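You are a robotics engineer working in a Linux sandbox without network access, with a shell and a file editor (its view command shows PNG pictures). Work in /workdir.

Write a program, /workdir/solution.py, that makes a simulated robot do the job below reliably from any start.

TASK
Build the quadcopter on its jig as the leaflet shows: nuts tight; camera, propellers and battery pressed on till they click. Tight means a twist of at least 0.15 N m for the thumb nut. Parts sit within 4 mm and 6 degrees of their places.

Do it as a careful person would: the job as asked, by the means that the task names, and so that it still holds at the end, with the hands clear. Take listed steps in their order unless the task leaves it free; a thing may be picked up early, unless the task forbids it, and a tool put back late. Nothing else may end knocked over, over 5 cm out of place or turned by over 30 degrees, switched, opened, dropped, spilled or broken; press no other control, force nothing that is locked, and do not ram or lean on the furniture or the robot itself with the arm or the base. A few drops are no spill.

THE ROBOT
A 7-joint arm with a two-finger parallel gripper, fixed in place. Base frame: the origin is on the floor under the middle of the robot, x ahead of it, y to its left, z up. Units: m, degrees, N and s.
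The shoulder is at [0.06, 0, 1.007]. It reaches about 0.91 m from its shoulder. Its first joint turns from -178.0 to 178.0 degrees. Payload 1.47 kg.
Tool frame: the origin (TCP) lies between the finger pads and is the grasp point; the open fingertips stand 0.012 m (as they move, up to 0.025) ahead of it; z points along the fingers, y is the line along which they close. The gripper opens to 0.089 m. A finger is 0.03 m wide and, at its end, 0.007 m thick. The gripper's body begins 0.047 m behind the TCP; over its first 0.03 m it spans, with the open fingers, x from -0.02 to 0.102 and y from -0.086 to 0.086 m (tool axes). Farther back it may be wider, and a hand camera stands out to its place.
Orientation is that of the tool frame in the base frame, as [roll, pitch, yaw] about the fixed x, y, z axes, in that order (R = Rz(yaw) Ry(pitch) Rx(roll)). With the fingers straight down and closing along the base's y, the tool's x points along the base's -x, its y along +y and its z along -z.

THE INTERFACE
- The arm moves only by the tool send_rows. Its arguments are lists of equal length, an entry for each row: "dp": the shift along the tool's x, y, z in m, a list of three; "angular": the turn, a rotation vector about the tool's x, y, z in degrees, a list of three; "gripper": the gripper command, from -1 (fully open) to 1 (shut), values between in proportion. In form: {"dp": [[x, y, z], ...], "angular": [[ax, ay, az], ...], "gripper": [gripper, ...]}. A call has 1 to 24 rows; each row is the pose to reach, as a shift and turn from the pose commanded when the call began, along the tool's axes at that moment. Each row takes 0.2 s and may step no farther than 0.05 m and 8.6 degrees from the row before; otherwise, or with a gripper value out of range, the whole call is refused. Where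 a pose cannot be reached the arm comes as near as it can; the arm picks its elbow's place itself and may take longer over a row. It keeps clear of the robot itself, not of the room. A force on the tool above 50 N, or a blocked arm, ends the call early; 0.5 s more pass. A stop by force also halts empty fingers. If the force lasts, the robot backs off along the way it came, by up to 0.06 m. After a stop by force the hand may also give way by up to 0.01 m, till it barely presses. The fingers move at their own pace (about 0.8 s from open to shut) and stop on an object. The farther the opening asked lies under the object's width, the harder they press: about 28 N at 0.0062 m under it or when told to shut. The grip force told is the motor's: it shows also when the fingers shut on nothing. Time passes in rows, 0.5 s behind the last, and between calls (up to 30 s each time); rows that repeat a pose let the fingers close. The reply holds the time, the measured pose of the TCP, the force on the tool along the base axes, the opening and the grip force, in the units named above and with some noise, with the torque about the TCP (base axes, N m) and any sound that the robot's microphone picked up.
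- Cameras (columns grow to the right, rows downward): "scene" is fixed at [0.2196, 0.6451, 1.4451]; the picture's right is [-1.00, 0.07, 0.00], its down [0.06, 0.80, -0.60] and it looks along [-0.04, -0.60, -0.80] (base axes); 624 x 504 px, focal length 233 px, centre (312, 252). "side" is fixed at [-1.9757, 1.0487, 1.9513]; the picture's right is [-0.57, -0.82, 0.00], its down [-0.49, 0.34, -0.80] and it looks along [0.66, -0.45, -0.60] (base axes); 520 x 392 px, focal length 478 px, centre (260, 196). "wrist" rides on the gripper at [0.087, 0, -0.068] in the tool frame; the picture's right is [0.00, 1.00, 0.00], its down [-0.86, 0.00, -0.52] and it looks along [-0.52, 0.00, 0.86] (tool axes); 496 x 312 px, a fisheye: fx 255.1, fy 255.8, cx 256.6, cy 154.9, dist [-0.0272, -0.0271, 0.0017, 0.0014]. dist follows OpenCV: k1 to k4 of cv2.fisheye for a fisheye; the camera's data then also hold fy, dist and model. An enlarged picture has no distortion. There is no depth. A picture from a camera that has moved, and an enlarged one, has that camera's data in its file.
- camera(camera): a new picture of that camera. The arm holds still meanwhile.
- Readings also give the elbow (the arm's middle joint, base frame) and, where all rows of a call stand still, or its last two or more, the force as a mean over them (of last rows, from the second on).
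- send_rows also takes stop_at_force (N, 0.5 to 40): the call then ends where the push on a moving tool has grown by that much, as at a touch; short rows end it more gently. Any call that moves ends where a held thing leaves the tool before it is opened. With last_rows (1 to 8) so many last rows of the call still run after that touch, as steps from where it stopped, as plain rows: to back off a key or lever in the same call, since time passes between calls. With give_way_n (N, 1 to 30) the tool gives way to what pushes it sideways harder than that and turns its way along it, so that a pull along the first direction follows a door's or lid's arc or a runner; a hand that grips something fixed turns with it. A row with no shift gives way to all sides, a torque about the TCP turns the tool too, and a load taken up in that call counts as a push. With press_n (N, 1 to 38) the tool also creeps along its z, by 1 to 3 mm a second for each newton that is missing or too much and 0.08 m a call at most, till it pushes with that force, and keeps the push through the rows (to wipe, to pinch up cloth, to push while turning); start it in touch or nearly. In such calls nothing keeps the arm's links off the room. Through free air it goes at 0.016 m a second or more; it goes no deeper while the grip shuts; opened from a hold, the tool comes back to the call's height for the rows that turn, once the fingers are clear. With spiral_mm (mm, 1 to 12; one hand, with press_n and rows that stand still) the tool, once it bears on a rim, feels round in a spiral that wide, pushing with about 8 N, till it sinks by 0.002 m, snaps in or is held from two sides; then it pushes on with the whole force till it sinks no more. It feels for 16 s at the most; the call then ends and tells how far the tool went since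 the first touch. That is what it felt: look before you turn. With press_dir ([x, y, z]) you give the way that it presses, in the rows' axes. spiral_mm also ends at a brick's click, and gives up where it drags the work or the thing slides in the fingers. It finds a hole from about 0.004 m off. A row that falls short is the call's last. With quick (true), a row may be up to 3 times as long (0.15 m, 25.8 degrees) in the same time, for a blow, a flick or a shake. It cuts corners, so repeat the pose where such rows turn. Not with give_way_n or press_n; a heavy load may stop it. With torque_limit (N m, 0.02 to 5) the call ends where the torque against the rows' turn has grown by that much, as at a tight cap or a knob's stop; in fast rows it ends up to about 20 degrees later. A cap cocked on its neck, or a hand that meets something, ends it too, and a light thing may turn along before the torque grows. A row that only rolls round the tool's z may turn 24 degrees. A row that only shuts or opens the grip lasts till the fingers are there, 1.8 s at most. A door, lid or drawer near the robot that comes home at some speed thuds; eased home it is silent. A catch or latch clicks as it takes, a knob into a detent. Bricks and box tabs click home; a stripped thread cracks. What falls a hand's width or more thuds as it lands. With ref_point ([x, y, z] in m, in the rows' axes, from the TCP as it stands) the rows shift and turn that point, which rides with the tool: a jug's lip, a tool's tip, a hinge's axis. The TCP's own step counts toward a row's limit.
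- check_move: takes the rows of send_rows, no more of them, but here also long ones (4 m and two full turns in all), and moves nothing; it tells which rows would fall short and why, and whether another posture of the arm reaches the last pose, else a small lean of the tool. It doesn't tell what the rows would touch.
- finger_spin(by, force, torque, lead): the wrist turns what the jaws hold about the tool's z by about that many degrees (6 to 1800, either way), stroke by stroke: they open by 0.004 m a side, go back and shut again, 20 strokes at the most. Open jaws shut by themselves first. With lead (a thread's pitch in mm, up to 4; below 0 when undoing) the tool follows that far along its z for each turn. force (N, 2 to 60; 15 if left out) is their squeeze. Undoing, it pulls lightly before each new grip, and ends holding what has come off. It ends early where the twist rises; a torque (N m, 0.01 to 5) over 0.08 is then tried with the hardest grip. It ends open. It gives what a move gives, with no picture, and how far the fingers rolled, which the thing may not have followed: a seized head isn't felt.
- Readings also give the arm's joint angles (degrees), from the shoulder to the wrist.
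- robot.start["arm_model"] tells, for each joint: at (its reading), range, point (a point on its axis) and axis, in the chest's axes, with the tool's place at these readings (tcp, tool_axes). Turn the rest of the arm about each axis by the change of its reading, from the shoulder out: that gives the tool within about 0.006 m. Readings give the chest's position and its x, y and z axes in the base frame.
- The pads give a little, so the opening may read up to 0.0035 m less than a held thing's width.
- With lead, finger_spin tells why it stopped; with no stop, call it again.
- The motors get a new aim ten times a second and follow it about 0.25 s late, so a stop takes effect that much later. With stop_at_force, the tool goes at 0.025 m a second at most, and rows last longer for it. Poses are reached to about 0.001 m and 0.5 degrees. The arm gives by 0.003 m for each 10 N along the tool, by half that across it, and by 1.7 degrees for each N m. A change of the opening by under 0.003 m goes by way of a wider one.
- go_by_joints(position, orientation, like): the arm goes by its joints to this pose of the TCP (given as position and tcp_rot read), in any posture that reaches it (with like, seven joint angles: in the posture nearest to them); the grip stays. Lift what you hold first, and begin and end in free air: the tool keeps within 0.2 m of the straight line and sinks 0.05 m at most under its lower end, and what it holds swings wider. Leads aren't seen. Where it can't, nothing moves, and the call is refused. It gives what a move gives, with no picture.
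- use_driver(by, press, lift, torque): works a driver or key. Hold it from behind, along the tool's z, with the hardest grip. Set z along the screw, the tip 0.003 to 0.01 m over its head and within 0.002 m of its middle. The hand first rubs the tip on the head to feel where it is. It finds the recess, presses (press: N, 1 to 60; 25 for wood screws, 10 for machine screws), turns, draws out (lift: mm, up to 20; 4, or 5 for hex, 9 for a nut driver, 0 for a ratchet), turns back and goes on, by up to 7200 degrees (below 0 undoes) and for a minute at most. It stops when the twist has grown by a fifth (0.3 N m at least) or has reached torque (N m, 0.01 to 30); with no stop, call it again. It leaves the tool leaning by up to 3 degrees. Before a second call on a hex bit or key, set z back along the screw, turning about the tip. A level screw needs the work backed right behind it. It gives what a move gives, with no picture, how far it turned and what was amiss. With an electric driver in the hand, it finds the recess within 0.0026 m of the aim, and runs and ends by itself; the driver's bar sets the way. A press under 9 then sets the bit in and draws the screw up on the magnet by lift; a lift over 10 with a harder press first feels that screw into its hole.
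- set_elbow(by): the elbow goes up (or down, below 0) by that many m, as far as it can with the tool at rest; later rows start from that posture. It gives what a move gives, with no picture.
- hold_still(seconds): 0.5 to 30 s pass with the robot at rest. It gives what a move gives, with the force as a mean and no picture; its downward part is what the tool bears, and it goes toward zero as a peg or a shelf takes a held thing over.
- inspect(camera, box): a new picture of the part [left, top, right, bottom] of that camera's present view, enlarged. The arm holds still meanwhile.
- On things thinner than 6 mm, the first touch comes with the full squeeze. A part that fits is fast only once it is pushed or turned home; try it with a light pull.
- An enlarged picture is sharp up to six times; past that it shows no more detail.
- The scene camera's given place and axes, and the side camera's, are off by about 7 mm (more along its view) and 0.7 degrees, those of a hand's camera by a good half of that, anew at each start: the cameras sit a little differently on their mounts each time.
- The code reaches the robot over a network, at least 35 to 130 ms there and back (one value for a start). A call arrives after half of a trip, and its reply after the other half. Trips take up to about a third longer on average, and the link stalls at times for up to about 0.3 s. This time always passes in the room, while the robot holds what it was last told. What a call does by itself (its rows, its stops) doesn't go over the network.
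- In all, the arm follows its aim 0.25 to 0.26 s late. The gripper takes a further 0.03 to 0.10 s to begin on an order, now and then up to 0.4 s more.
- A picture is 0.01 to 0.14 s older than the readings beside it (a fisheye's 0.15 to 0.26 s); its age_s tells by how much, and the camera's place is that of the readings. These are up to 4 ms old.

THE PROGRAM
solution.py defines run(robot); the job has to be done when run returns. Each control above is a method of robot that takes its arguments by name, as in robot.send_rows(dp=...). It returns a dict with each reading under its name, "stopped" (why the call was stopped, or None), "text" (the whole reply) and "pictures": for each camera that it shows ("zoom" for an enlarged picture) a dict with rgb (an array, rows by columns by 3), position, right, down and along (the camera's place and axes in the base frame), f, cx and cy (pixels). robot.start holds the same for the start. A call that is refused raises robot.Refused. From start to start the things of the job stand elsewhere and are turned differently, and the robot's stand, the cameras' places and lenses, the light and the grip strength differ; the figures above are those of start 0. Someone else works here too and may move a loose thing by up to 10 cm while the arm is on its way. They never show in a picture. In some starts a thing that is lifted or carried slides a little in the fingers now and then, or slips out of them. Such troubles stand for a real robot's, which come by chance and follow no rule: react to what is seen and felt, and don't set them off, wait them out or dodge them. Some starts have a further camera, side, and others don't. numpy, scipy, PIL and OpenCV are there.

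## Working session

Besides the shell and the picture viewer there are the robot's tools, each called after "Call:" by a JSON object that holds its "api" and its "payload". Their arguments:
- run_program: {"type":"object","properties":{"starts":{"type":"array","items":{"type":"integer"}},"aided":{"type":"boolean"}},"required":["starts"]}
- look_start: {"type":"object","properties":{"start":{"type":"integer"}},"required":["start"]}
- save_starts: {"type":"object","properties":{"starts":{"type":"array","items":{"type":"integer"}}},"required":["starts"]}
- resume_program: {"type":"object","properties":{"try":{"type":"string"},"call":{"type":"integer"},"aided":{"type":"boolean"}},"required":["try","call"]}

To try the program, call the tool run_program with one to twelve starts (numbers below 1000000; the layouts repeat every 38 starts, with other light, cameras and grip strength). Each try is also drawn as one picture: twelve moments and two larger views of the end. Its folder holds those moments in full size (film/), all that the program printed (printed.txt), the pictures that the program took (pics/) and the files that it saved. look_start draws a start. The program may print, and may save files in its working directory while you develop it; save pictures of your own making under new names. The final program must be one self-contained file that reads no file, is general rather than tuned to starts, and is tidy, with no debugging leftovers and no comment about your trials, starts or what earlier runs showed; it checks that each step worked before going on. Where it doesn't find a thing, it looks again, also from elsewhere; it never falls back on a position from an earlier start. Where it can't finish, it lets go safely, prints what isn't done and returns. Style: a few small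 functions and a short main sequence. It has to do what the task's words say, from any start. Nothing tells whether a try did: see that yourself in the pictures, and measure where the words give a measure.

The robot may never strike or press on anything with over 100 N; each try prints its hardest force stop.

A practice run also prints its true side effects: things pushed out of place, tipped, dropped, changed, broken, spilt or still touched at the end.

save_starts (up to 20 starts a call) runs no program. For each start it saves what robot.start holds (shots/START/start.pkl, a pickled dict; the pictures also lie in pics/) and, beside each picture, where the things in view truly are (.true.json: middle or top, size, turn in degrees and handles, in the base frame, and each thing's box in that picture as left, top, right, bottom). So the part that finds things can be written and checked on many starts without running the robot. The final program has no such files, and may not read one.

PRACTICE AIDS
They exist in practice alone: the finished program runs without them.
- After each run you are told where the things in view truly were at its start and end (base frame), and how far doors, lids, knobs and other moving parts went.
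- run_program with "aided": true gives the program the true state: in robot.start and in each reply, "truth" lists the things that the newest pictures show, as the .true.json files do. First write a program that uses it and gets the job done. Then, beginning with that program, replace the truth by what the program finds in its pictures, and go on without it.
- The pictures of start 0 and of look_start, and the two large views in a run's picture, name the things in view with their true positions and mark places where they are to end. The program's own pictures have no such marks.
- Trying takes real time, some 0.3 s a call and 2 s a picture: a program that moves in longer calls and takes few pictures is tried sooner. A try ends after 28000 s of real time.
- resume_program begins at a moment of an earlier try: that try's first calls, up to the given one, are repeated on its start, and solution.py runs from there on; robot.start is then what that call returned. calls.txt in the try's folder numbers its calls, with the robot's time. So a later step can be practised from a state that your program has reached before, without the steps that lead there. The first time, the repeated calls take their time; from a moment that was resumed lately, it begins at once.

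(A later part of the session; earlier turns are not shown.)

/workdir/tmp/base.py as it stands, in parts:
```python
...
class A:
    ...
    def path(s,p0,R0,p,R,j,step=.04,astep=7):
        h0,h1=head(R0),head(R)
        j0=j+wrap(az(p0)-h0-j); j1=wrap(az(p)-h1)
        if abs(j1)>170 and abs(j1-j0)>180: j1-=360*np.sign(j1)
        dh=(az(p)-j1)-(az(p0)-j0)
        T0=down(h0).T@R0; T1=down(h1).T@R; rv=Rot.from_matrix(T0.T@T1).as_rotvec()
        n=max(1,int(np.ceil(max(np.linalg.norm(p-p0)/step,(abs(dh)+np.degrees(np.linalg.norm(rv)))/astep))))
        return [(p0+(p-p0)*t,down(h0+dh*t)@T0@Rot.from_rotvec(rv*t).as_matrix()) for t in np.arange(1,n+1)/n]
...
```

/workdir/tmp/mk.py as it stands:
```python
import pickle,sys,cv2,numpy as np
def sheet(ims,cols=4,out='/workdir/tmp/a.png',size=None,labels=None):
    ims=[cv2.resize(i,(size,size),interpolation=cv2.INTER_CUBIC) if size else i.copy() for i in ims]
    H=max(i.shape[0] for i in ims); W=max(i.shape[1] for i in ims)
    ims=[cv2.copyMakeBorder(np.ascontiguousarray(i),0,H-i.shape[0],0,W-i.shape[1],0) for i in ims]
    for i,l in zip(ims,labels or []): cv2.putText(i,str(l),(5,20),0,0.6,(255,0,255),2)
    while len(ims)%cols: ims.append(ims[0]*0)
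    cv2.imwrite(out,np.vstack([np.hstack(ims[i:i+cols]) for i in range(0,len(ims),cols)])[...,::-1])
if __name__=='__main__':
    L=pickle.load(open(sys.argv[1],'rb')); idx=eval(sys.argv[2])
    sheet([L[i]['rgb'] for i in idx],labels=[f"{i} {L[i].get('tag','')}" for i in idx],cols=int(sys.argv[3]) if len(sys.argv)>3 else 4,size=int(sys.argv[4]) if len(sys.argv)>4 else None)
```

View /workdir/tmp/a.png

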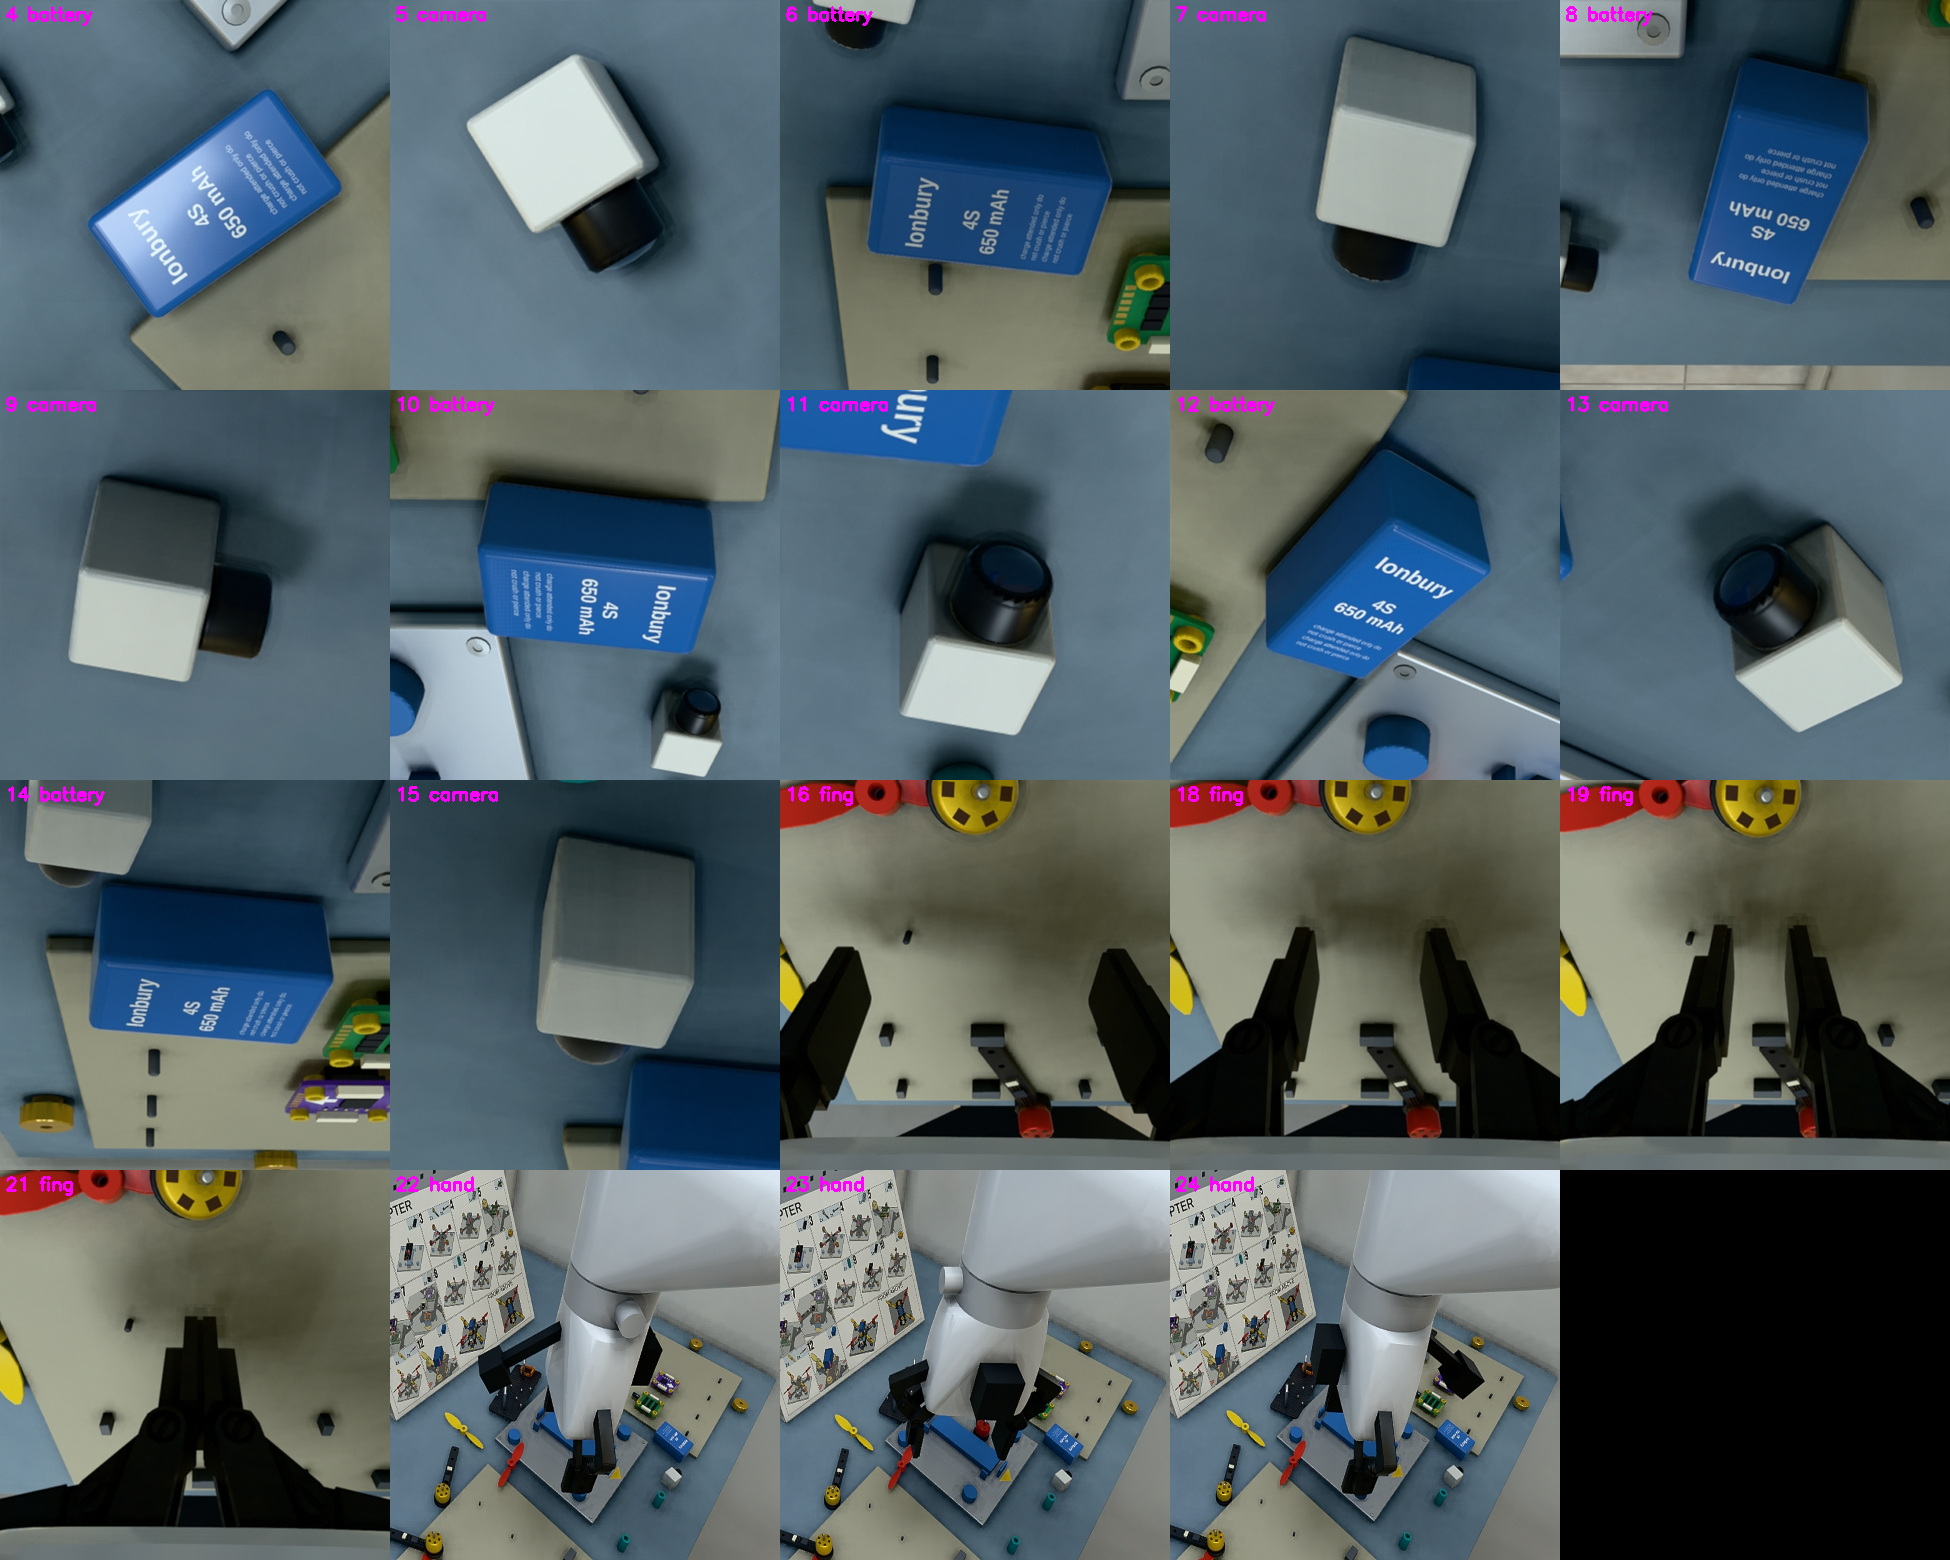

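```bash
cd /workdir; python3 tmp/mk.py runs/007_start2/log.pkl "[4,5,6,7,8,9,10,11,12,13,14,15]" 4 440
```

```text
(no output)
```

View /workdir/tmp/a.png

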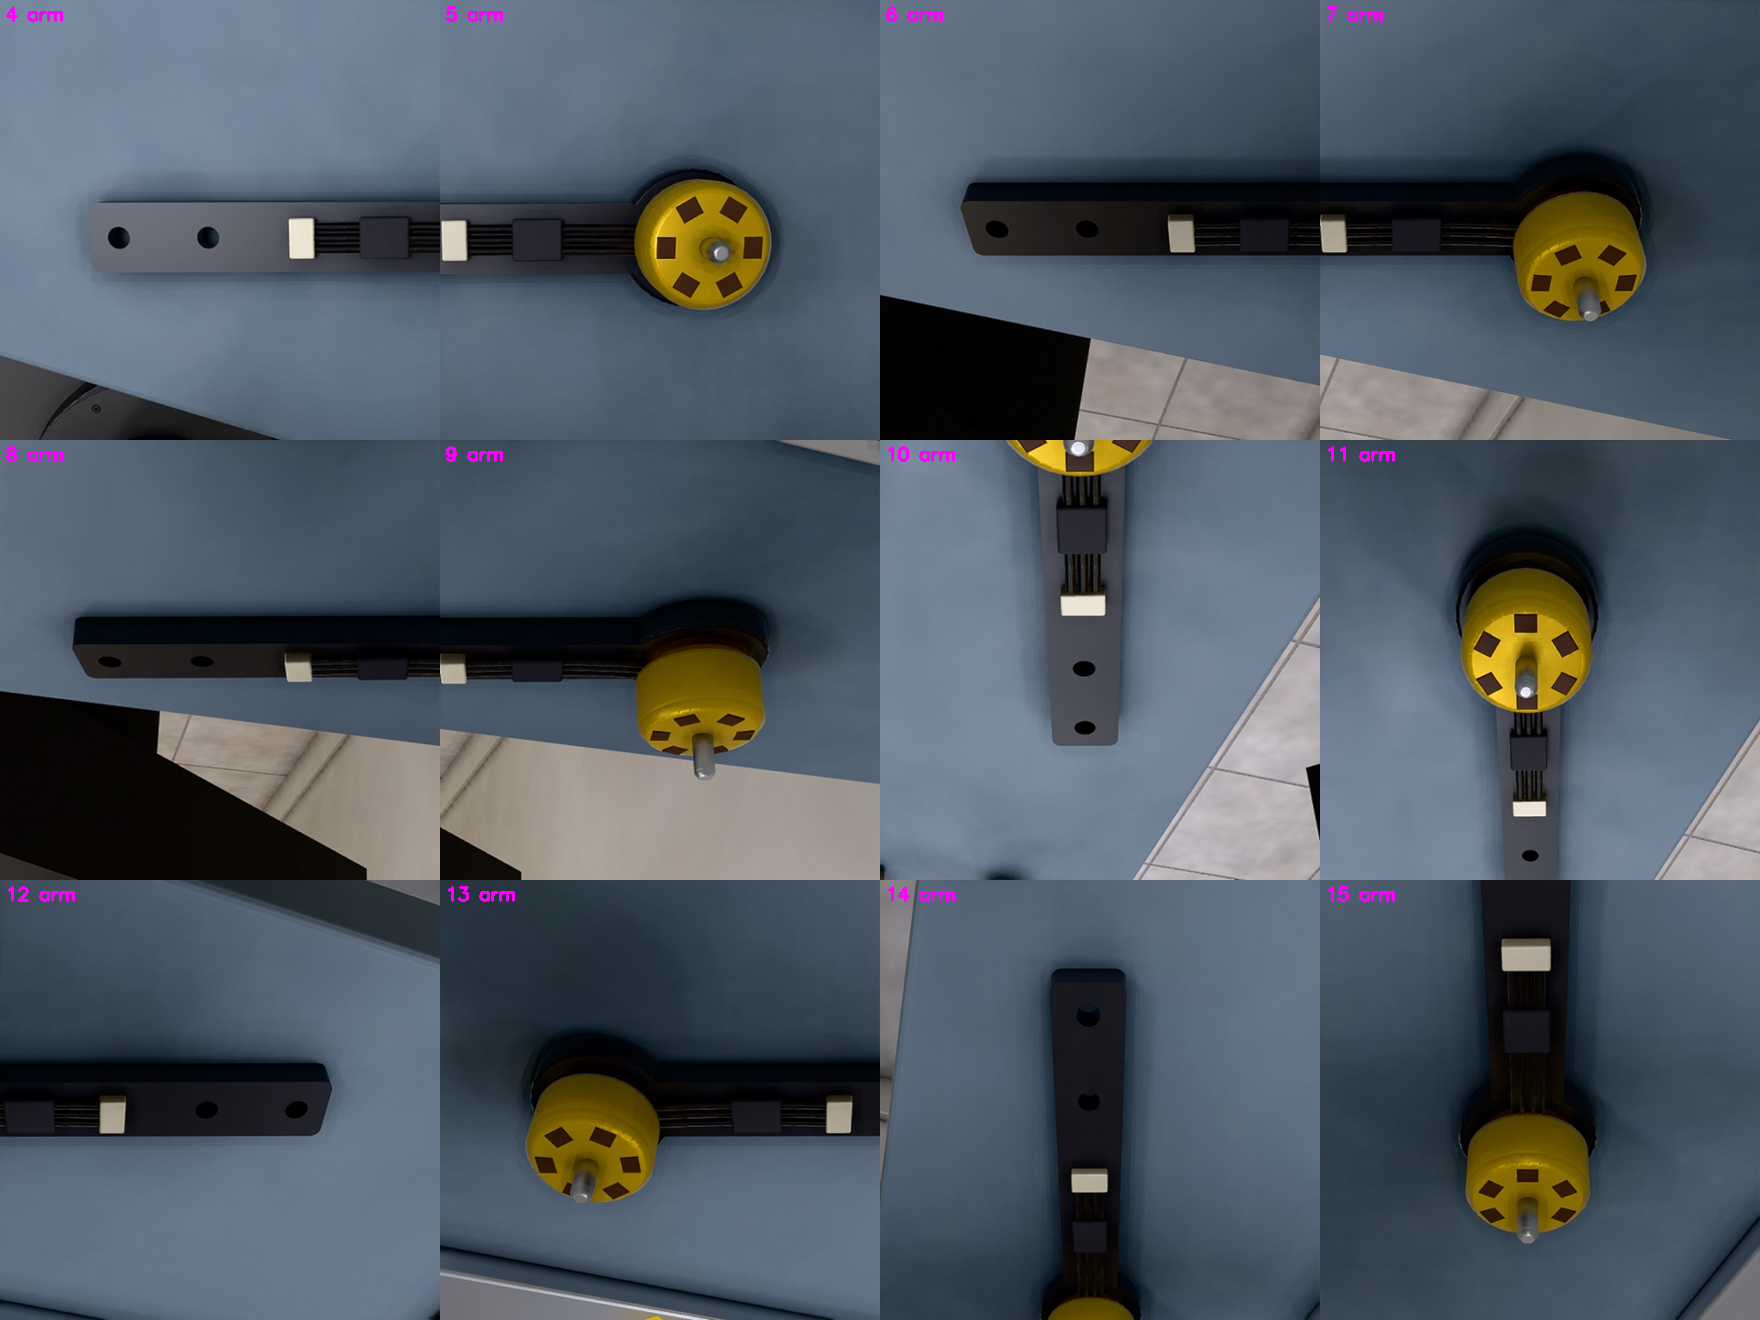

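```bash
mkdir -p /workdir/src; cd /workdir
cat > src/a_geom.py <<'E'
import itertools
import math
import re
from collections import namedtuple

import cv2
import numpy as np
from scipy.spatial import ConvexHull
from scipy.spatial.transform import Rotation

UP = np.array([0.0, 0.0, 1.0])


# ---------------------------------------------------------------- poses (4 x 4, mm and degrees)

def unit(v):
    return v / np.maximum(np.linalg.norm(v, axis=-1, keepdims=True), 1e-9)


def wrap(angle):
    return (angle + 180) % 360 - 180


def pose(shift=(0, 0, 0), turn=(0, 0, 0)):
    """A pose, or a stack of them, from a shift and a rotation vector."""
    shift, turn = np.broadcast_arrays(np.asarray(shift, float), np.asarray(turn, float))
    T = np.tile(np.eye(4), shift.shape[:-1] + (1, 1))
    T[..., :3, :3] = Rotation.from_rotvec(np.radians(turn)).as_matrix()
    T[..., :3, 3] = shift
    return T


def at(x=0.0, y=0.0, z=0.0, yaw=0.0):
    return pose((x, y, z), (0, 0, yaw))


def from_axes(x, y, z, origin):
    return np.vstack([np.column_stack([x, y, z, origin]), [0, 0, 0, 1]])


def inv(T):
    return np.linalg.inv(T)


def carry(T, points):
    points = np.asarray(points, float)
    origin = T[..., None, :3, 3] if points.ndim > 1 else T[..., :3, 3]
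    return points @ np.swapaxes(T[..., :3, :3], -1, -2) + origin


def turn_of(T):
    return Rotation.from_matrix(T[..., :3, :3]).as_rotvec(degrees=True)


def shifted(T, shift):
    T = T.copy()
    T[..., :3, 3] += shift
    return T


def bearing(v):
    return np.degrees(np.arctan2(v[..., 1], v[..., 0]))


def tilt_of(T):
    return np.degrees(np.arccos(np.clip(T[..., 2, 2], -1, 1)))


# ---------------------------------------------------------------- shapes made of convex solids

class Solid:
    """The convex hull of some corners, in one colour."""

    def __init__(self, colour, corners):
        self.colour = colour
        _, first = np.unique(np.round(corners, 6), axis=0, return_index=True)
        self.corners = np.asarray(corners, float)[np.sort(first)]
        hull = ConvexHull(self.corners)
        self.planes = np.unique(np.round(hull.equations, 6), axis=0)
        self.facets = self.corners[hull.simplices], hull.equations[:, :3]
        self.middle = (self.corners.min(0) + self.corners.max(0)) / 2
        self.radius = np.linalg.norm(self.corners - self.middle, axis=1).max()
        edges = {}
        for face, others, plane in zip(hull.simplices, hull.neighbors, hull.equations):
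            for k, other in enumerate(others):
                if plane[:3] @ hull.equations[other, :3] < 0.9999:
                    edges[tuple(sorted(np.delete(face, k)))] = plane[:3], hull.equations[other, :3]
        self.edges = np.array([[*self.corners[list(e)], *edges[e]] for e in sorted(edges)])

    def moved(self, T):
        return Solid(self.colour, carry(T, self.corners))


def block(colour, x, y, length, width, z0, z1, r=0.0, bevel=0.0, under=0.0):
    """An upright block with corners rounded by r, and bevels at its top and under it."""
    count = 32 if r > 8 else 24 if r > 2.6 else 12
    a = (np.arange(count) + 0.5) * 2 * math.pi / count
    way = np.column_stack([np.cos(a), np.sin(a)]) / math.cos(0.75 * math.pi / count)
    corners = []
    for z, inset in ((z0, under), (z0 + under, 0), (z1 - bevel, 0), (z1, bevel)):
        arc = max(r - inset, 0)
        ring = np.sign(way) * (np.array([length, width]) / 2 - inset - arc) + arc * way
        corners += [(x + u, y + v, z) for u, v in ring]
    return Solid(colour, corners)


def disc(colour, x, y, diameter, z0, z1, bevel=0.0, under=0.0):
    return block(colour, x, y, diameter, diameter, z0, z1, diameter / 2, bevel, under)


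def hole(x, y, diameter, z):
    return disc("any", x, y, diameter, z, z + 0.02)


def patch(colour, outline, z):
    return Solid(colour, [(x, y, z + dz) for x, y in outline for dz in (0, 0.03)])


def first_hit(solids, origin, rays):
    """How far along each unit ray the first solid lies, and which one it is (-1 for none)."""
    depth, index = np.full(len(rays), np.inf), np.full(len(rays), -1)
    for k, solid in enumerate(solids):
        to = solid.middle - origin
        near = np.flatnonzero((rays @ to) ** 2 > to @ to - solid.radius ** 2)
        if len(near):
            slope = rays[near] @ solid.planes[:, :3].T
            t = -(solid.planes @ [*origin, 1]) / np.where(slope == 0, 1e-12, slope)
            enter = np.where(slope < 0, t, 0).max(1)
            hit = (enter < np.where(slope < 0, np.inf, t).min(1)) & (enter < depth[near])
            depth[near[hit]], index[near[hit]] = enter[hit], k
    return depth, index


class Shape:
    """Solids in one frame, with points spread along their edges."""

    def __init__(self, solids, spacing=1.5):
        self.solids = solids
        self.corners = np.vstack([s.corners for s in solids])
        self.low, self.high = self.corners.min(0), self.corners.max(0)
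        self.middle = (self.low + self.high) / 2
        self.radius = np.linalg.norm(self.corners - self.middle, axis=1).max()
        edges = np.vstack([s.edges for s in solids])
        length = np.linalg.norm(edges[:, 1] - edges[:, 0], axis=1)
        reach = np.cumsum(length)
        self.marks = np.arange(spacing / 2, reach[-1], spacing)
        k = np.searchsorted(reach, self.marks)
        self.along = unit(edges[k, 1] - edges[k, 0])
        self.points = edges[k, 1] - self.along * (reach[k] - self.marks)[:, None]
        self.normals = edges[k, 2:]
        self.edge_index, self.edge_part, self.edges = k, (reach[k] - self.marks) / length[k], edges
E
cat > tmp/meas.py <<'E'
"""offline measuring tool: plain gradient edges, parametric models"""
import sys,pickle; sys.path.insert(0,'/workdir/src'); sys.path.insert(0,'/workdir/tmp')
from a_geom import *
from mk import sheet
class V:
    def __init__(s,p):
        R=Rotation.from_matrix(np.column_stack([p['right'],p['down'],p['along']])).as_matrix()
        s.T=from_axes(*R.T,p['position']*1000); s.f=p['f']; s.c=np.array([p['cx'],p['cy']]); s.rgb=p['rgb']; s.im=cv2.GaussianBlur(p['rgb'].astype(np.float32),(0,0),0.7); s.p=p
    def px(s,P,X):
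        q=carry(inv(s.T@X),P); return s.c+s.f*q[...,:2]/q[...,2:]
    def ray(s,uv,X):
        T=s.T@X; return T[:3,3],unit(T[:3,:3]@np.array([*((np.array(uv)-s.c)/s.f),1]))
    def on(s,uv,z,X=np.eye(4)):
        o,d=s.ray(uv,X); return o+d*(z-o[2])/d[2]
def load(run): return [V(p) for p in pickle.load(open(f'/workdir/runs/{run}/log.pkl','rb'))]
def visible(sh,T,v,X,skip=()):
    eye=carry(inv(T),(v.T@X)[:3,3]); to=sh.points-eye; d=np.linalg.norm(to,axis=1); w=to/d[:,None]
    face=np.einsum('nij,nj->ni',sh.normals,w)<0
    sharp=(sh.normals[:,0]*sh.normals[:,1]).sum(1)<0.8
    k=np.flatnonzero((face[:,0]!=face[:,1])|(face.all(1)&sharp))
    out=unit(np.cross(sh.along[k],w[k])); out*=np.sign((out*sh.normals[k].sum(1)).sum(1))[:,None]
    do,io=first_hit(sh.solids,eye,unit(to[k]+.15*out)); di,ii=first_hit(sh.solids,eye,unit(to[k]-.15*out))
    col=np.array([s.colour for s in sh.solids]+['bg'])
    uv=v.px(carry(T,sh.points[k]),X)
    ok=(do>d[k]-.6)&(uv>6).all(1)&(uv<490).all(1)&(ii>=0)&(np.abs((sh.along[k]*w[k]).sum(1))<.97)&~np.isin(col[ii],skip)
    ok&=(col[ii]!=col[io])|~np.isin(col[ii],['black'])
    return k[ok],out[ok],col[ii][ok],col[io][ok]
def search(v,uv,n,R):
    s=np.arange(-R-1,R+1.01,.5); g=uv[:,None]+s[None,:,None]*n[:,None]
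    pr=cv2.remap(v.im,g[...,0].astype('f')-.5,g[...,1].astype('f')-.5,cv2.INTER_LINEAR,borderMode=cv2.BORDER_REPLICATE)
    m=np.linalg.norm(pr[:,2:]-pr[:,:-2],axis=2); s=s[1:-1]
    pk=(m[:,1:-1]>=m[:,:-2])&(m[:,1:-1]>=m[:,2:])
    j=(m[:,1:-1]*pk*np.exp(-.5*(s[1:-1]/(R*.6))**2)).argmax(1)+1; i=np.arange(len(j))
    a,b,c=m[i,j-1],m[i,j],m[i,j+1]
    off=s[j]+.25*np.clip((a-c)/np.minimum(a-2*b+c,-1e-6),-2,2)
    return off,np.where(pk[i,j-1],np.clip((b-3)/10,0,1),0)
def fit(build,par,free,T,views,X=np.eye(4),dofs=range(6),calib=False,Rs=(12,8,6,4,3,3,2,2,2),skip=(),quiet=False):
    par=dict(par); dofs=list(dofs)
    for R in Rs:
        sh=Shape(build(par),1.0); dP=[]
        for n in free:
            e=np.vstack([s.edges for s in build({**par,n:par[n]+1e-3})]); k=sh.edge_index
            if len(e)!=len(sh.edges): print('topology',n); dP.append(sh.points*0); continue
            dP.append((e[k,1]+(e[k,0]-e[k,1])*sh.edge_part[:,None]-sh.points)/1e-3)
        J=[];r=[];W=[];vi=[]
        for q,v in enumerate(views):
            k,out,ci,co=visible(sh,T,v,X,skip)
            if not len(k): continue
            P=sh.points[k]; uv=v.px(carry(T,P),X); t=unit(v.px(carry(T,P+.1*sh.along[k]),X)-uv); n=np.column_stack([-t[:,1],t[:,0]])
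            off,w=search(v,uv,n,R); f=lambda u:((u-uv)*n).sum(1)/1e-3
            E=np.eye(6)*1e-3
            c=[f(v.px(carry(T@pose(E[i,:3],E[i,3:]),P),X)) for i in dofs]+[f(v.px(carry(T,P+1e-3*d[k]),X)) for d in dP]
            if calib: c+=[f(v.px(carry(T,P),X@pose(e[:3],e[3:]))) for e in E]
            J.append(np.array(c).T); r.append(off); W.append(w); vi.append(np.full(len(k),q))
        J=np.vstack(J); r=np.concatenate(r); W=np.concatenate(W); vi=np.concatenate(vi); x=np.zeros(J.shape[1])
        for it in range(8):
            e=r-J@x; w=W/(1+(e/(R*.25))**2)**2; H=J.T@(J*w[:,None])+np.eye(len(x))*(R*R*.5); x=np.linalg.solve(H,J.T@(w*r))
        d=np.zeros(6); d[dofs]=x[:len(dofs)]; T=T@pose(d[:3],d[3:])
        for n,dx in zip(free,x[len(dofs):]): par[n]+=dx
        if calib: X=X@pose(x[-6:-3],x[-3:])
    if not quiet:
        print('rms',np.sqrt((w*e*e).sum()/w.sum()).round(3),'inl',np.mean((abs(e)<1)&(W>0)).round(2),'T',T[:3,3].round(2),turn_of(T).round(2),'X',X[:3,3].round(2),turn_of(X).round(3))
        print({n:round(float(par[n]),2) for n in free})
    return par,T,X
def draw(solids,T,v,X,scale=1,skip=()):
    sh=Shape(solids,.5); k,*_=visible(sh,T,v,X,skip); im=cv2.resize(v.rgb,None,fx=scale,fy=scale,interpolation=cv2.INTER_CUBIC)
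    im=(255*(im/255.)**.7).astype(np.uint8)
    for u in v.px(carry(T,sh.points[k]),X)*scale-.5: cv2.circle(im,(int(u[0]*16),int(u[1]*16)),8,(0,255,0),-1,cv2.LINE_AA,4)
    return im
def tri(obs,X):
    A=np.zeros((3,3)); b=np.zeros(3)
    for v,uv in obs:
        o,d=v.ray(uv,X); M=np.eye(3)-np.outer(d,d); A+=M; b+=M@o
    return np.linalg.solve(A,b)
E
cat > tmp/m1.py <<'E'
from meas import *
L=load('005_start0'); I=np.eye(4)
np.set_printoptions(precision=1,suppress=True)
v=L[5]; w=L[10]; u=L[15]
def tr(*o): return tri([(L[i],(x-496*((i//5)%4),y)) for i,x,y in o],I)
C=[tr((5,552,102),(10,1136,367),(15,1870,347)),tr((5,946,102),(10,1075,69),(15,1617,347)),tr((5,868,372),(10,1475,70),(15,1526,29)),tr((5,629,372),(10,1387,367),(15,1963,30))]
C=np.array(C); print(C, np.linalg.norm(C-np.roll(C,1,0),axis=1))
c=C.mean(0); T=at(*c,bearing(C[0]-C[1])); print(c,bearing(C[0]-C[1]))
for n,o in dict(post=((5,632,156),(10,1156,338),(15,1826,334)),post2=((5,890,156),(10,1122,131),(15,1642,334)),plat=((5,641,251),(10,1238,345),(15,1848,268)),plat2=((5,840,251),(10,1235,163),(15,1648,268))).items(): print(n,carry(inv(T),tr(*o)))
for p in ((602,271),(621,251),(619,290)): print('arrow',carry(inv(T),v.on(p,c[2]) if 0 else v.on((p[0]-496,p[1]),c[2])))
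for p in ((647,235),(845,235),(628,278),(853,278)): print('guide',carry(inv(T),v.on((p[0]-496,p[1]),c[2]+14)))
E
cd tmp; python3 m1.py
```

```text
[[323.7 324.5 750.3]
 [457.5 458.4 751.3]
 [592.4 325.3 750.3]
 [458.9 191.8 751.7]] [189.4 189.2 189.5 188.8]
[458.1 325.  750.9] -134.97343238082627
post [ 58.  -72.8  10. ]
post2 [-69.3 -73.3  10.3]
plat [ 63.3 -18.5  10. ]
plat2 [-55.1 -19.3   9.6]
arrow [91.1 -0.8  0. ]
arrow [ 75.9 -15.2   0. ]
arrow [83.4 14.   0. ]
guide [ 53.9 -33.   14. ]
guide [-55.4 -33.   14. ]
guide [70.1 -4.7 14. ]
guide [-65.   -4.7  14. ]
```

```bash
cd /workdir/tmp; cat > m1.py <<'E'
from meas import *
L=load('005_start0'); I=np.eye(4)
def guide(x,y,yaw,length,p):
    return Solid('blue',[(u,s*length/2,z) for s in(-1,1) for u,z in ((0,0),(p['gt'],0),(p['gt'],p['gh']),(p['gc'],p['gh']),(0,p['gl']))]).moved(at(x,y,0,yaw))
def jig(p):
    S=[block('grey',0,0,p['L'],p['W'],-8,0,bevel=.5),block('blue',p['px'],0,p['pl'],p['pw'],0,p['ph'])]
    S+=[disc('blue',p['cx']+a*p['qx'],b*p['qy'],p['qd'],0,p['qh'],bevel=.4) for a in(-1,1) for b in(-1,1)]
    S+=[patch('yellow',[(p['a0'],p['aw']),(p['a0'],-p['aw']),(p['a1'],0)],0)]
    if 'gt' in p:
        S+=[guide(p['gx1'],0,0,p['el'],p),guide(p['gx0'],0,180,p['el'],p)]+[guide(x,b*p['gy'],90*b,p['sl'],p) for x in(p['sx0'],p['sx1']) for b in(-1,1)]
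    return S
p=dict(L=190,W=190,px=4,pl=119,pw=38,ph=10,cx=-5.6,qx=63.6,qy=73,qd=22,qh=11,a0=77,a1=91,aw=14)
T=at(458.1,325,750.9,-135)
p,T,X=fit(jig,p,list(p),T,L[0:30:5],dofs=(0,1,2,5),calib=True,Rs=(10,8,6,4,3,2))
p.update(gx1=69.5,gx0=-64,el=24,gy=29.5,sl=10,sx0=-55,sx1=54,gt=4,gh=15,gc=2,gl=12)
p,T,X=fit(jig,p,[k for k in p if k not in('gc','gl','gt')],T,L[0:30],X,dofs=(0,1,2,5),calib=True,Rs=(14,10,8,6,4,3,2))
p,T,X=fit(jig,p,list(p),T,L[0:30],X,dofs=(0,1,2,5),calib=True,Rs=(4,3,2,2))
pickle.dump((p,T,X),open('jig0.pkl','wb'))
sheet([draw(jig(p),T,L[i],X) for i in (5,21,22,26,27,29)],3)
E
time python3 m1.py
```

```text
rms 0.254 inl 0.85 T [457.73 325.26 747.97] [  -0.     -0.   -134.78] X [-2.25 -1.79  1.17] [ 0.056  0.075 -0.192]
{'L': 190.61, 'W': 191.04, 'px': 4.74, 'pl': 118.75, 'pw': 38.69, 'ph': 9.91, 'cx': -5.96, 'qx': 64.48, 'qy': 74.16, 'qd': 21.38, 'qh': 12.49, 'a0': 76.55, 'a1': 93.2, 'aw': 19.04}
rms 0.288 inl 0.72 T [457.76 325.3  748.4 ] [  -0.    -0.  -134.8] X [-2.1  -1.62 -0.63] [-0.005  0.045 -0.191]
{'L': 191.7, 'W': 191.98, 'px': 4.85, 'pl': 119.73, 'pw': 39.09, 'ph': 9.38, 'cx': -5.96, 'qx': 64.94, 'qy': 74.72, 'qd': 21.54, 'qh': 12.35, 'a0': 77.06, 'a1': 94.09, 'aw': 19.59, 'gx1': 70.58, 'gx0': -63.42, 'el': 23.27, 'gy': 28.79, 'sl': 9.72, 'sx0': -55.18, 'sx1': 58.93, 'gh': 14.34}
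rms 0.285 inl 0.74 T [457.81 325.24 748.33] [  -0.     -0.   -134.79] X [-2.1  -1.49 -1.86] [-0.015  0.043 -0.199]
{'L': 192.78, 'W': 193.04, 'px': 4.88, 'pl': 120.39, 'pw': 39.3, 'ph': 9.47, 'cx': -6.0, 'qx': 65.3, 'qy': 75.14, 'qd': 21.63, 'qh': 12.45, 'a0': 77.49, 'a1': 94.65, 'aw': 19.67, 'gx1': 71.2, 'gx0': -63.85, 'el': 23.52, 'gy': 29.1, 'sl': 9.79, 'sx0': -55.48, 'sx1': 59.24, 'gt': 3.84, 'gh': 14.6, 'gc': 1.5, 'gl': 12.59}
real	0m27.342s
user	0m29.369s
sys	0m0.939s
```

View /workdir/tmp/a.png

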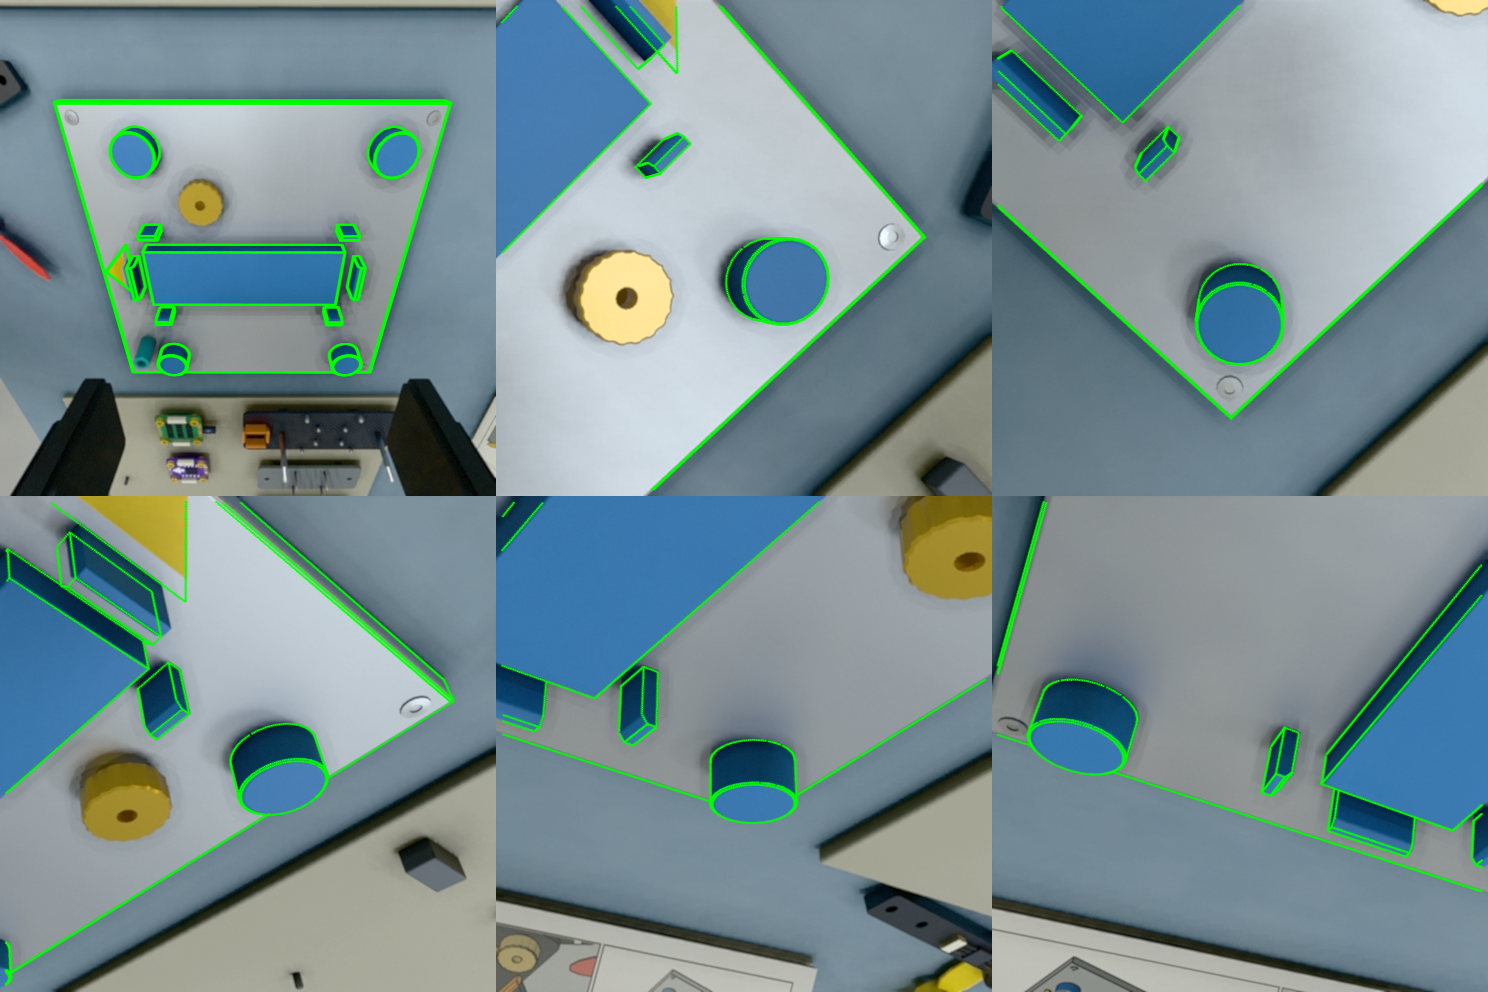

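```bash
cd /workdir/tmp; cat > m1.py <<'E'
from meas import *
L=load('005_start0'); I=np.eye(4)
def guide(x,y,yaw,length,p):
    return Solid('blue',[(u,s*length/2,z) for s in(-1,1) for u,z in ((0,0),(p['gt'],0),(p['gt'],p['gh']),(p['gc'],p['gh']),(0,p['gl']))]).moved(at(x,y,0,yaw))
def jig(p):
    S=[block('grey',p['cx'],0,p['L'],p['W'],-8,0,bevel=.5),block('blue',p['px'],0,p['pl'],p['pw'],0,p['ph'])]
    S+=[disc('blue',a*100*math.cos(math.radians(p['an'])),b*100*math.sin(math.radians(p['an'])),p['qd'],0,p['qh'],bevel=.4) for a in(-1,1) for b in(-1,1)]
    S+=[patch('yellow',[(p['a0'],p['aw']),(p['a0'],-p['aw']),(p['a1'],0)],0)]
    S+=[guide(p['gx1'],0,0,p['el'],p),guide(p['gx0'],0,180,p['el'],p)]+[guide(x,b*p['gy'],90*b,p['sl'],p) for x in(p['sx0'],p['sx1']) for b in(-1,1)]
    return S
if __name__=='__main__':
  _,T,X=pickle.load(open('jig0.pkl','rb')); T=T@at(-6); X=X@at(0,0,-1)
  p=dict(cx=6,L=194,W=194,px=11,pl=121,pw=39.6,ph=9.5,an=49,qd=21.8,qh=12.5,a0=87,a1=101,aw=14.5,gx1=80.3,gx0=-58.3,el=24,gy=29.3,sl=10,sx0=-50,sx1=66,gt=4,gh=14.6,gc=1.5,gl=12.5)
  p,T,X=fit(jig,p,list(p),T,L[0:30],X,dofs=(0,1,2,5),calib=True,Rs=(6,4,4,3,3,2,2,2,2,2))
  pickle.dump((p,T,X),open('jig0b.pkl','wb'))
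  np.set_printoptions(precision=1,suppress=True)
  B=at(621,249,755,-135)@at(-11); Ci=at(682,188,755,-135); Ti=at(738,132,755,-135)
  def o(v,x,y,z,T): return carry(inv(T),L[v].on((x*1984/1932%496,y*1984/1932%496),T[2,3]+z,X))
  print('pins',[o(30,*q,9,B) for q in((81,300),(118,374),(211,410),(293,385),(72,472))])
  print('stud',o(30,315,281,49,B),o(31,714,441,49,B))
  print('cradle',[o(30,*q,10,B) for q in((256,76),(216,163),(368,122),(327,206),(273,67),(353,102),(220,177),(301,211))])
  print('clamp',o(32,1249,202,3,Ci),o(32,1118,310,22,Ci),o(32,1267,368,22,Ci))
  print('top',o(34,306,712,3,Ti),[o(34,*q,9,Ti) for q in((243,755),(333,790),(196,793),(353,854))])
E
time python3 m1.py
```

```text
rms 0.284 inl 0.76 T [462.09 329.47 748.28] [  -0.    -0.  -134.8] X [-2.14 -1.27 -2.84] [ 0.006  0.048 -0.19 ]
{'cx': 6.02, 'L': 193.65, 'W': 193.94, 'px': 10.93, 'pl': 120.94, 'pw': 39.47, 'ph': 9.51, 'an': 49.01, 'qd': 21.73, 'qh': 12.51, 'a0': 87.54, 'a1': 101.1, 'aw': 15.54, 'gx1': 79.89, 'gx0': -58.1, 'el': 23.59, 'gy': 29.2, 'sl': 9.82, 'sx0': -49.71, 'sx1': 65.53, 'gt': 3.93, 'gh': 14.64, 'gc': 1.5, 'gl': 12.64}
pins [array([24.2, 24.2,  9. ]), array([12.8, 10.5,  9. ]), array([ 12.9, -11.3,   9. ]), array([ 24.3, -24.9,   9. ]), array([-10.7,  10.4,   9. ])]
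stud [44.4 -0.5 49. ] [-42.7  -0.4  49. ]
cradle [array([76.7, 11.2, 10. ]), array([59.1, 11. , 10. ]), array([ 77.2, -13.2,  10. ]), array([ 59.8, -13.5,  10. ]), array([79.4,  8.9, 10. ]), array([79.4, -8.7, 10. ]), array([57.,  9., 10.]), array([57. , -9.1, 10. ])]
clamp [44.3 -1.   3. ] [15.9 13.8 22. ] [ 16.3 -16.2  22. ]
top [44.2 -0.8  3. ] [array([30.1,  7.3,  9. ]), array([ 30.5, -13.4,   9. ]), array([18.5, 15.2,  9. ]), array([ 19. , -21.4,   9. ])]
real	0m24.654s
user	0m25.979s
sys	0m0.711s
```

```bash
cd /workdir/tmp; cat > m2.py <<'E'
from meas import *
import functools,a_geom
block=functools.lru_cache(None)(a_geom.block); disc=functools.lru_cache(None)(a_geom.disc)
L=load('005_start0'); I=np.eye(4)
def wall(x,y,yaw,length,t,z0,h,c,lo):
    return Solid('orange',[(u,s*length/2,z) for s in(-1,1) for u,z in ((0,z0),(t,z0),(t,h),(c,h),(0,lo))]).moved(at(x,y,0,yaw))
def bottom(p):
    S=[block('black',p['c'],0,p['L'],p['W'],0,p['t'],r=p['r'])]
    S+=[disc('steel',a*p['x%d'%k],b*p['y%d'%k],p['pd'],3,p['ph'],bevel=p['pb']) for a in(-1,1) for b in(-1,1) for k in(1,2)]
    S+=[disc('steel',a*p['sx'],0,p['sd'],3,p['sh'],bevel=p['sb']) for a in(-1,1)]
    S+=[wall(p['cx'],b*p['cy'],90*b,p['cl'],p['ct'],3,p['ch'],p['cc'],p['clo']) for b in(-1,1)]
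    S+=[wall(p['cx']+b*p['ex'],0,90-90*b,p['el'],p['et'],3,p['eh'],p['ec'],p['elo']) for b in(-1,1)]
    return S
def clamp(p):
    return [block('grey',0,0,p['L'],p['W'],0,p['t'],r=p['r'])]+[hole(a*p['hx'],0,p['hd'],p['t']) for a in(-1,1)]+[disc('steel',a*p['q'],b*p['q'],p['pd'],2.9,p['ph'],bevel=p['pb']) for a in(-1,1) for b in(-1,1)]
def top(p):
    S=[block('black',0,0,p['L'],p['W'],0,p['t'],r=p['r'])]+[hole(a*p['hx'],0,p['hd'],p['t']) for a in(-1,1)]
    S+=[wall(0,b*p['cy'],90*b,p['cl'],p['ct'],2.9,p['ch'],p['cc'],p['clo']) for b in(-1,1)]
    S+=[wall(b*p['ex'],0,90-90*b,p['el'],p['et'],2.9,p['eh'],p['ec'],p['elo']) for b in(-1,1)]
    return S
def board(p,c):
    S=[block(c,0,0,p['L'],p['W'],p['z0'],p['z1'],r=p['r'])]
    S+=[disc('yellow',a*p['q'],b*p['q'],p['gd'],0,p['gh'],bevel=.3) for a in(-1,1) for b in(-1,1)]
    S+=[hole(a*p['q'],b*p['q'],p['hd'],p['gh']) for a in(-1,1) for b in(-1,1)]
    S+=[block('white',0,b*p['wy'],p['wl'],p['ww'],p['z1'],p['wh']) for b in(-1,1)]
    if c=='green':
        S+=[block('black',a*p['mx'],b*p['my'],p['ml'],p['mw'],p['z1'],p['mh']) for a in(-1,0,1) for b in(-1.5,-.5,.5,1.5)]
        S+=[disc('navy',0,0,p['kd'],0,p['kl'],bevel=.4).moved(pose((p['kx'],0,p['kz']),(0,-90,0)))]
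    else:
        S+=[block('black',p['mx'],0,p['ml'],p['ml'],p['z1'],p['mh']),patch('white',[(p['a0'],p['aw']),(p['a0'],-p['aw']),(p['a1'],0)],p['z1'])]
    return S
if __name__=='__main__':
  _,T,X=pickle.load(open('jig0b.pkl','rb'))
  pb=dict(c=11,L=138,W=58,t=3,r=8,x1=11.8,y1=10.9,x2=23.2,y2=24.5,pd=3,ph=8.8,pb=.5,sx=43.5,sd=5,sh=49,sb=.8,cx=67.5,cy=10,cl=18,ct=3,ch=11,cc=1,clo=9,ex=10,el=18,et=2,eh=7,ec=.8,elo=5.5)
  pc=dict(L=108,W=44,t=3,r=6,hx=43.5,hd=5.6,q=15.25,pd=3,ph=22,pb=.8)
  pt=dict(L=116,W=42,t=3,r=8,hx=43.5,hd=5.6,cy=15.5,cl=40,ct=3,ch=9,cc=1.5,clo=7,ex=28,el=20,et=2.5,eh=7,ec=1,elo=5.5)
  pe=dict(L=41,W=41,z0=2,z1=3.6,r=3,q=15.25,gd=7.5,gh=6,hd=4.5,wy=17.5,wl=16,ww=5,wh=7,mx=9,my=6,ml=6,mw=5,mh=4.6,kd=7,kl=14,kx=-19.5,kz=4.5)
  pf=dict(L=41,W=41,z0=2,z1=3.6,r=3,q=15.25,gd=7.5,gh=6,hd=4.5,wy=17.5,wl=16,ww=5,wh=7,mx=-4,ml=11,mh=4.6,a0=7,aw=5.5,a1=15)
  ims=[]; out={}
  for n,b,p,T,vs in (('b',bottom,pb,at(621,249,755,-135)@at(-10),[30+6*i+j for i in range(6) for j in(0,1)]),('c',clamp,pc,at(682,188,755,-135)@at(.8,-1),[32+6*i+j for i in range(6) for j in(0,1)]),('t',top,pt,at(738,132,755,-135)@at(.8,-1.5),[34+6*i+j for i in range(6) for j in(0,1)]),
      ('e',lambda p:board(p,'green'),pe,at(534,165,752,-135)@at(6.5),[66,68,70,72]),('f',lambda p:board(p,'purple'),pf,at(581,110,752,-135),[67,69,71,73])):
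    vs=[L[i] for i in vs]
    p,T,_=fit(b,p,[],T,vs,X,dofs=(0,1,2,5),Rs=(14,10,8,6,4),quiet=True)
    fix=('c','t','gh') 
    p,T,_=fit(b,p,[k for k in p if k not in fix+('cc','clo','ec','elo','pb','sb','z0')],T,vs,X,dofs=(0,1,2,5),Rs=(10,8,6,5,4,3),quiet=True)
    p,T,_=fit(b,p,[k for k in p if k not in fix[:1]+fix[2:]],T,vs,X,dofs=(0,1,2,5),Rs=(3,3,2,2))
    out[n]=p,T
    ims+=[draw(b(p),T,vs[i],X) for i in ((0,6,8) if len(vs)>4 else (0,2))]
  pickle.dump(out,open('plates.pkl','wb'))
  sheet(ims[:12],4,size=460)
E
time python3 m2.py
```

```text
topology r
topology r
topology r
topology r
topology r
topology r
topology r
topology r
topology r
topology r
rms 0.282 inl 0.58 T [628.11 256.57 755.08] [  -0.     -0.   -134.81] X [-2.14 -1.27 -2.84] [ 0.006  0.048 -0.19 ]
{'L': 137.16, 'W': 57.74, 't': 2.56, 'r': 8.0, 'x1': 11.92, 'y1': 10.92, 'x2': 23.33, 'y2': 24.68, 'pd': 2.53, 'ph': 8.63, 'pb': 0.28, 'sx': 43.64, 'sd': 4.88, 'sh': 48.42, 'sb': 0.98, 'cx': 67.5, 'cy': 9.79, 'cl': 17.94, 'ct': 2.64, 'ch': 10.78, 'cc': 1.16, 'clo': 9.36, 'ex': 10.01, 'el': 17.97, 'et': 1.75, 'eh': 7.77, 'ec': 0.48, 'elo': 4.24}
rms 0.274 inl 0.62 T [680.7  188.56 755.16] [  -0.     -0.   -134.84] X [-2.14 -1.27 -2.84] [ 0.006  0.048 -0.19 ]
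{'L': 107.03, 'W': 43.86, 't': 2.94, 'r': 5.12, 'hx': 43.6, 'hd': 5.56, 'q': 15.18, 'pd': 2.9, 'ph': 21.27, 'pb': 0.78}
topology r
topology r
topology r
topology r
topology r
topology r
topology r
topology r
topology r
topology r
rms 0.271 inl 0.68 T [736.98 132.69 755.32] [  -0.     -0.   -134.77] X [-2.14 -1.27 -2.84] [ 0.006  0.048 -0.19 ]
{'L': 115.26, 'W': 41.85, 't': 2.61, 'r': 8.0, 'hx': 43.75, 'hd': 5.6, 'cy': 15.24, 'cl': 35.86, 'ct': 3.07, 'ch': 8.7, 'cc': 1.18, 'clo': 7.03, 'ex': 27.13, 'el': 19.96, 'et': 3.1, 'eh': 6.33, 'ec': 1.29, 'elo': 4.52}
rms 0.286 inl 0.64 T [528.93 160.82 754.22] [  -0.     -0.   -134.89] X [-2.14 -1.27 -2.84] [ 0.006  0.048 -0.19 ]
{'L': 40.57, 'W': 40.96, 'z0': 2.36, 'z1': 2.42, 'r': 3.33, 'q': 15.12, 'gd': 7.31, 'hd': 4.51, 'wy': 17.85, 'wl': 15.82, 'ww': 4.83, 'wh': 5.81, 'mx': 8.94, 'my': 5.96, 'ml': 5.7, 'mw': 4.48, 'mh': 3.68, 'kd': 6.87, 'kl': 13.65, 'kx': -19.58, 'kz': 2.87}
rms 0.316 inl 0.6 T [579.49 110.45 754.34] [  -0.     -0.   -134.91] X [-2.14 -1.27 -2.84] [ 0.006  0.048 -0.19 ]
{'L': 40.26, 'W': 40.54, 'z0': 1.86, 'z1': 2.79, 'r': 2.94, 'q': 15.12, 'gd': 7.47, 'hd': 4.48, 'wy': 17.78, 'wl': 16.1, 'ww': 4.91, 'wh': 6.0, 'mx': -3.96, 'ml': 12.1, 'mh': 3.46, 'a0': 7.77, 'aw': 6.23, 'a1': 16.05}
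real	0m27.608s
user	0m31.512s
sys	0m0.656s
```

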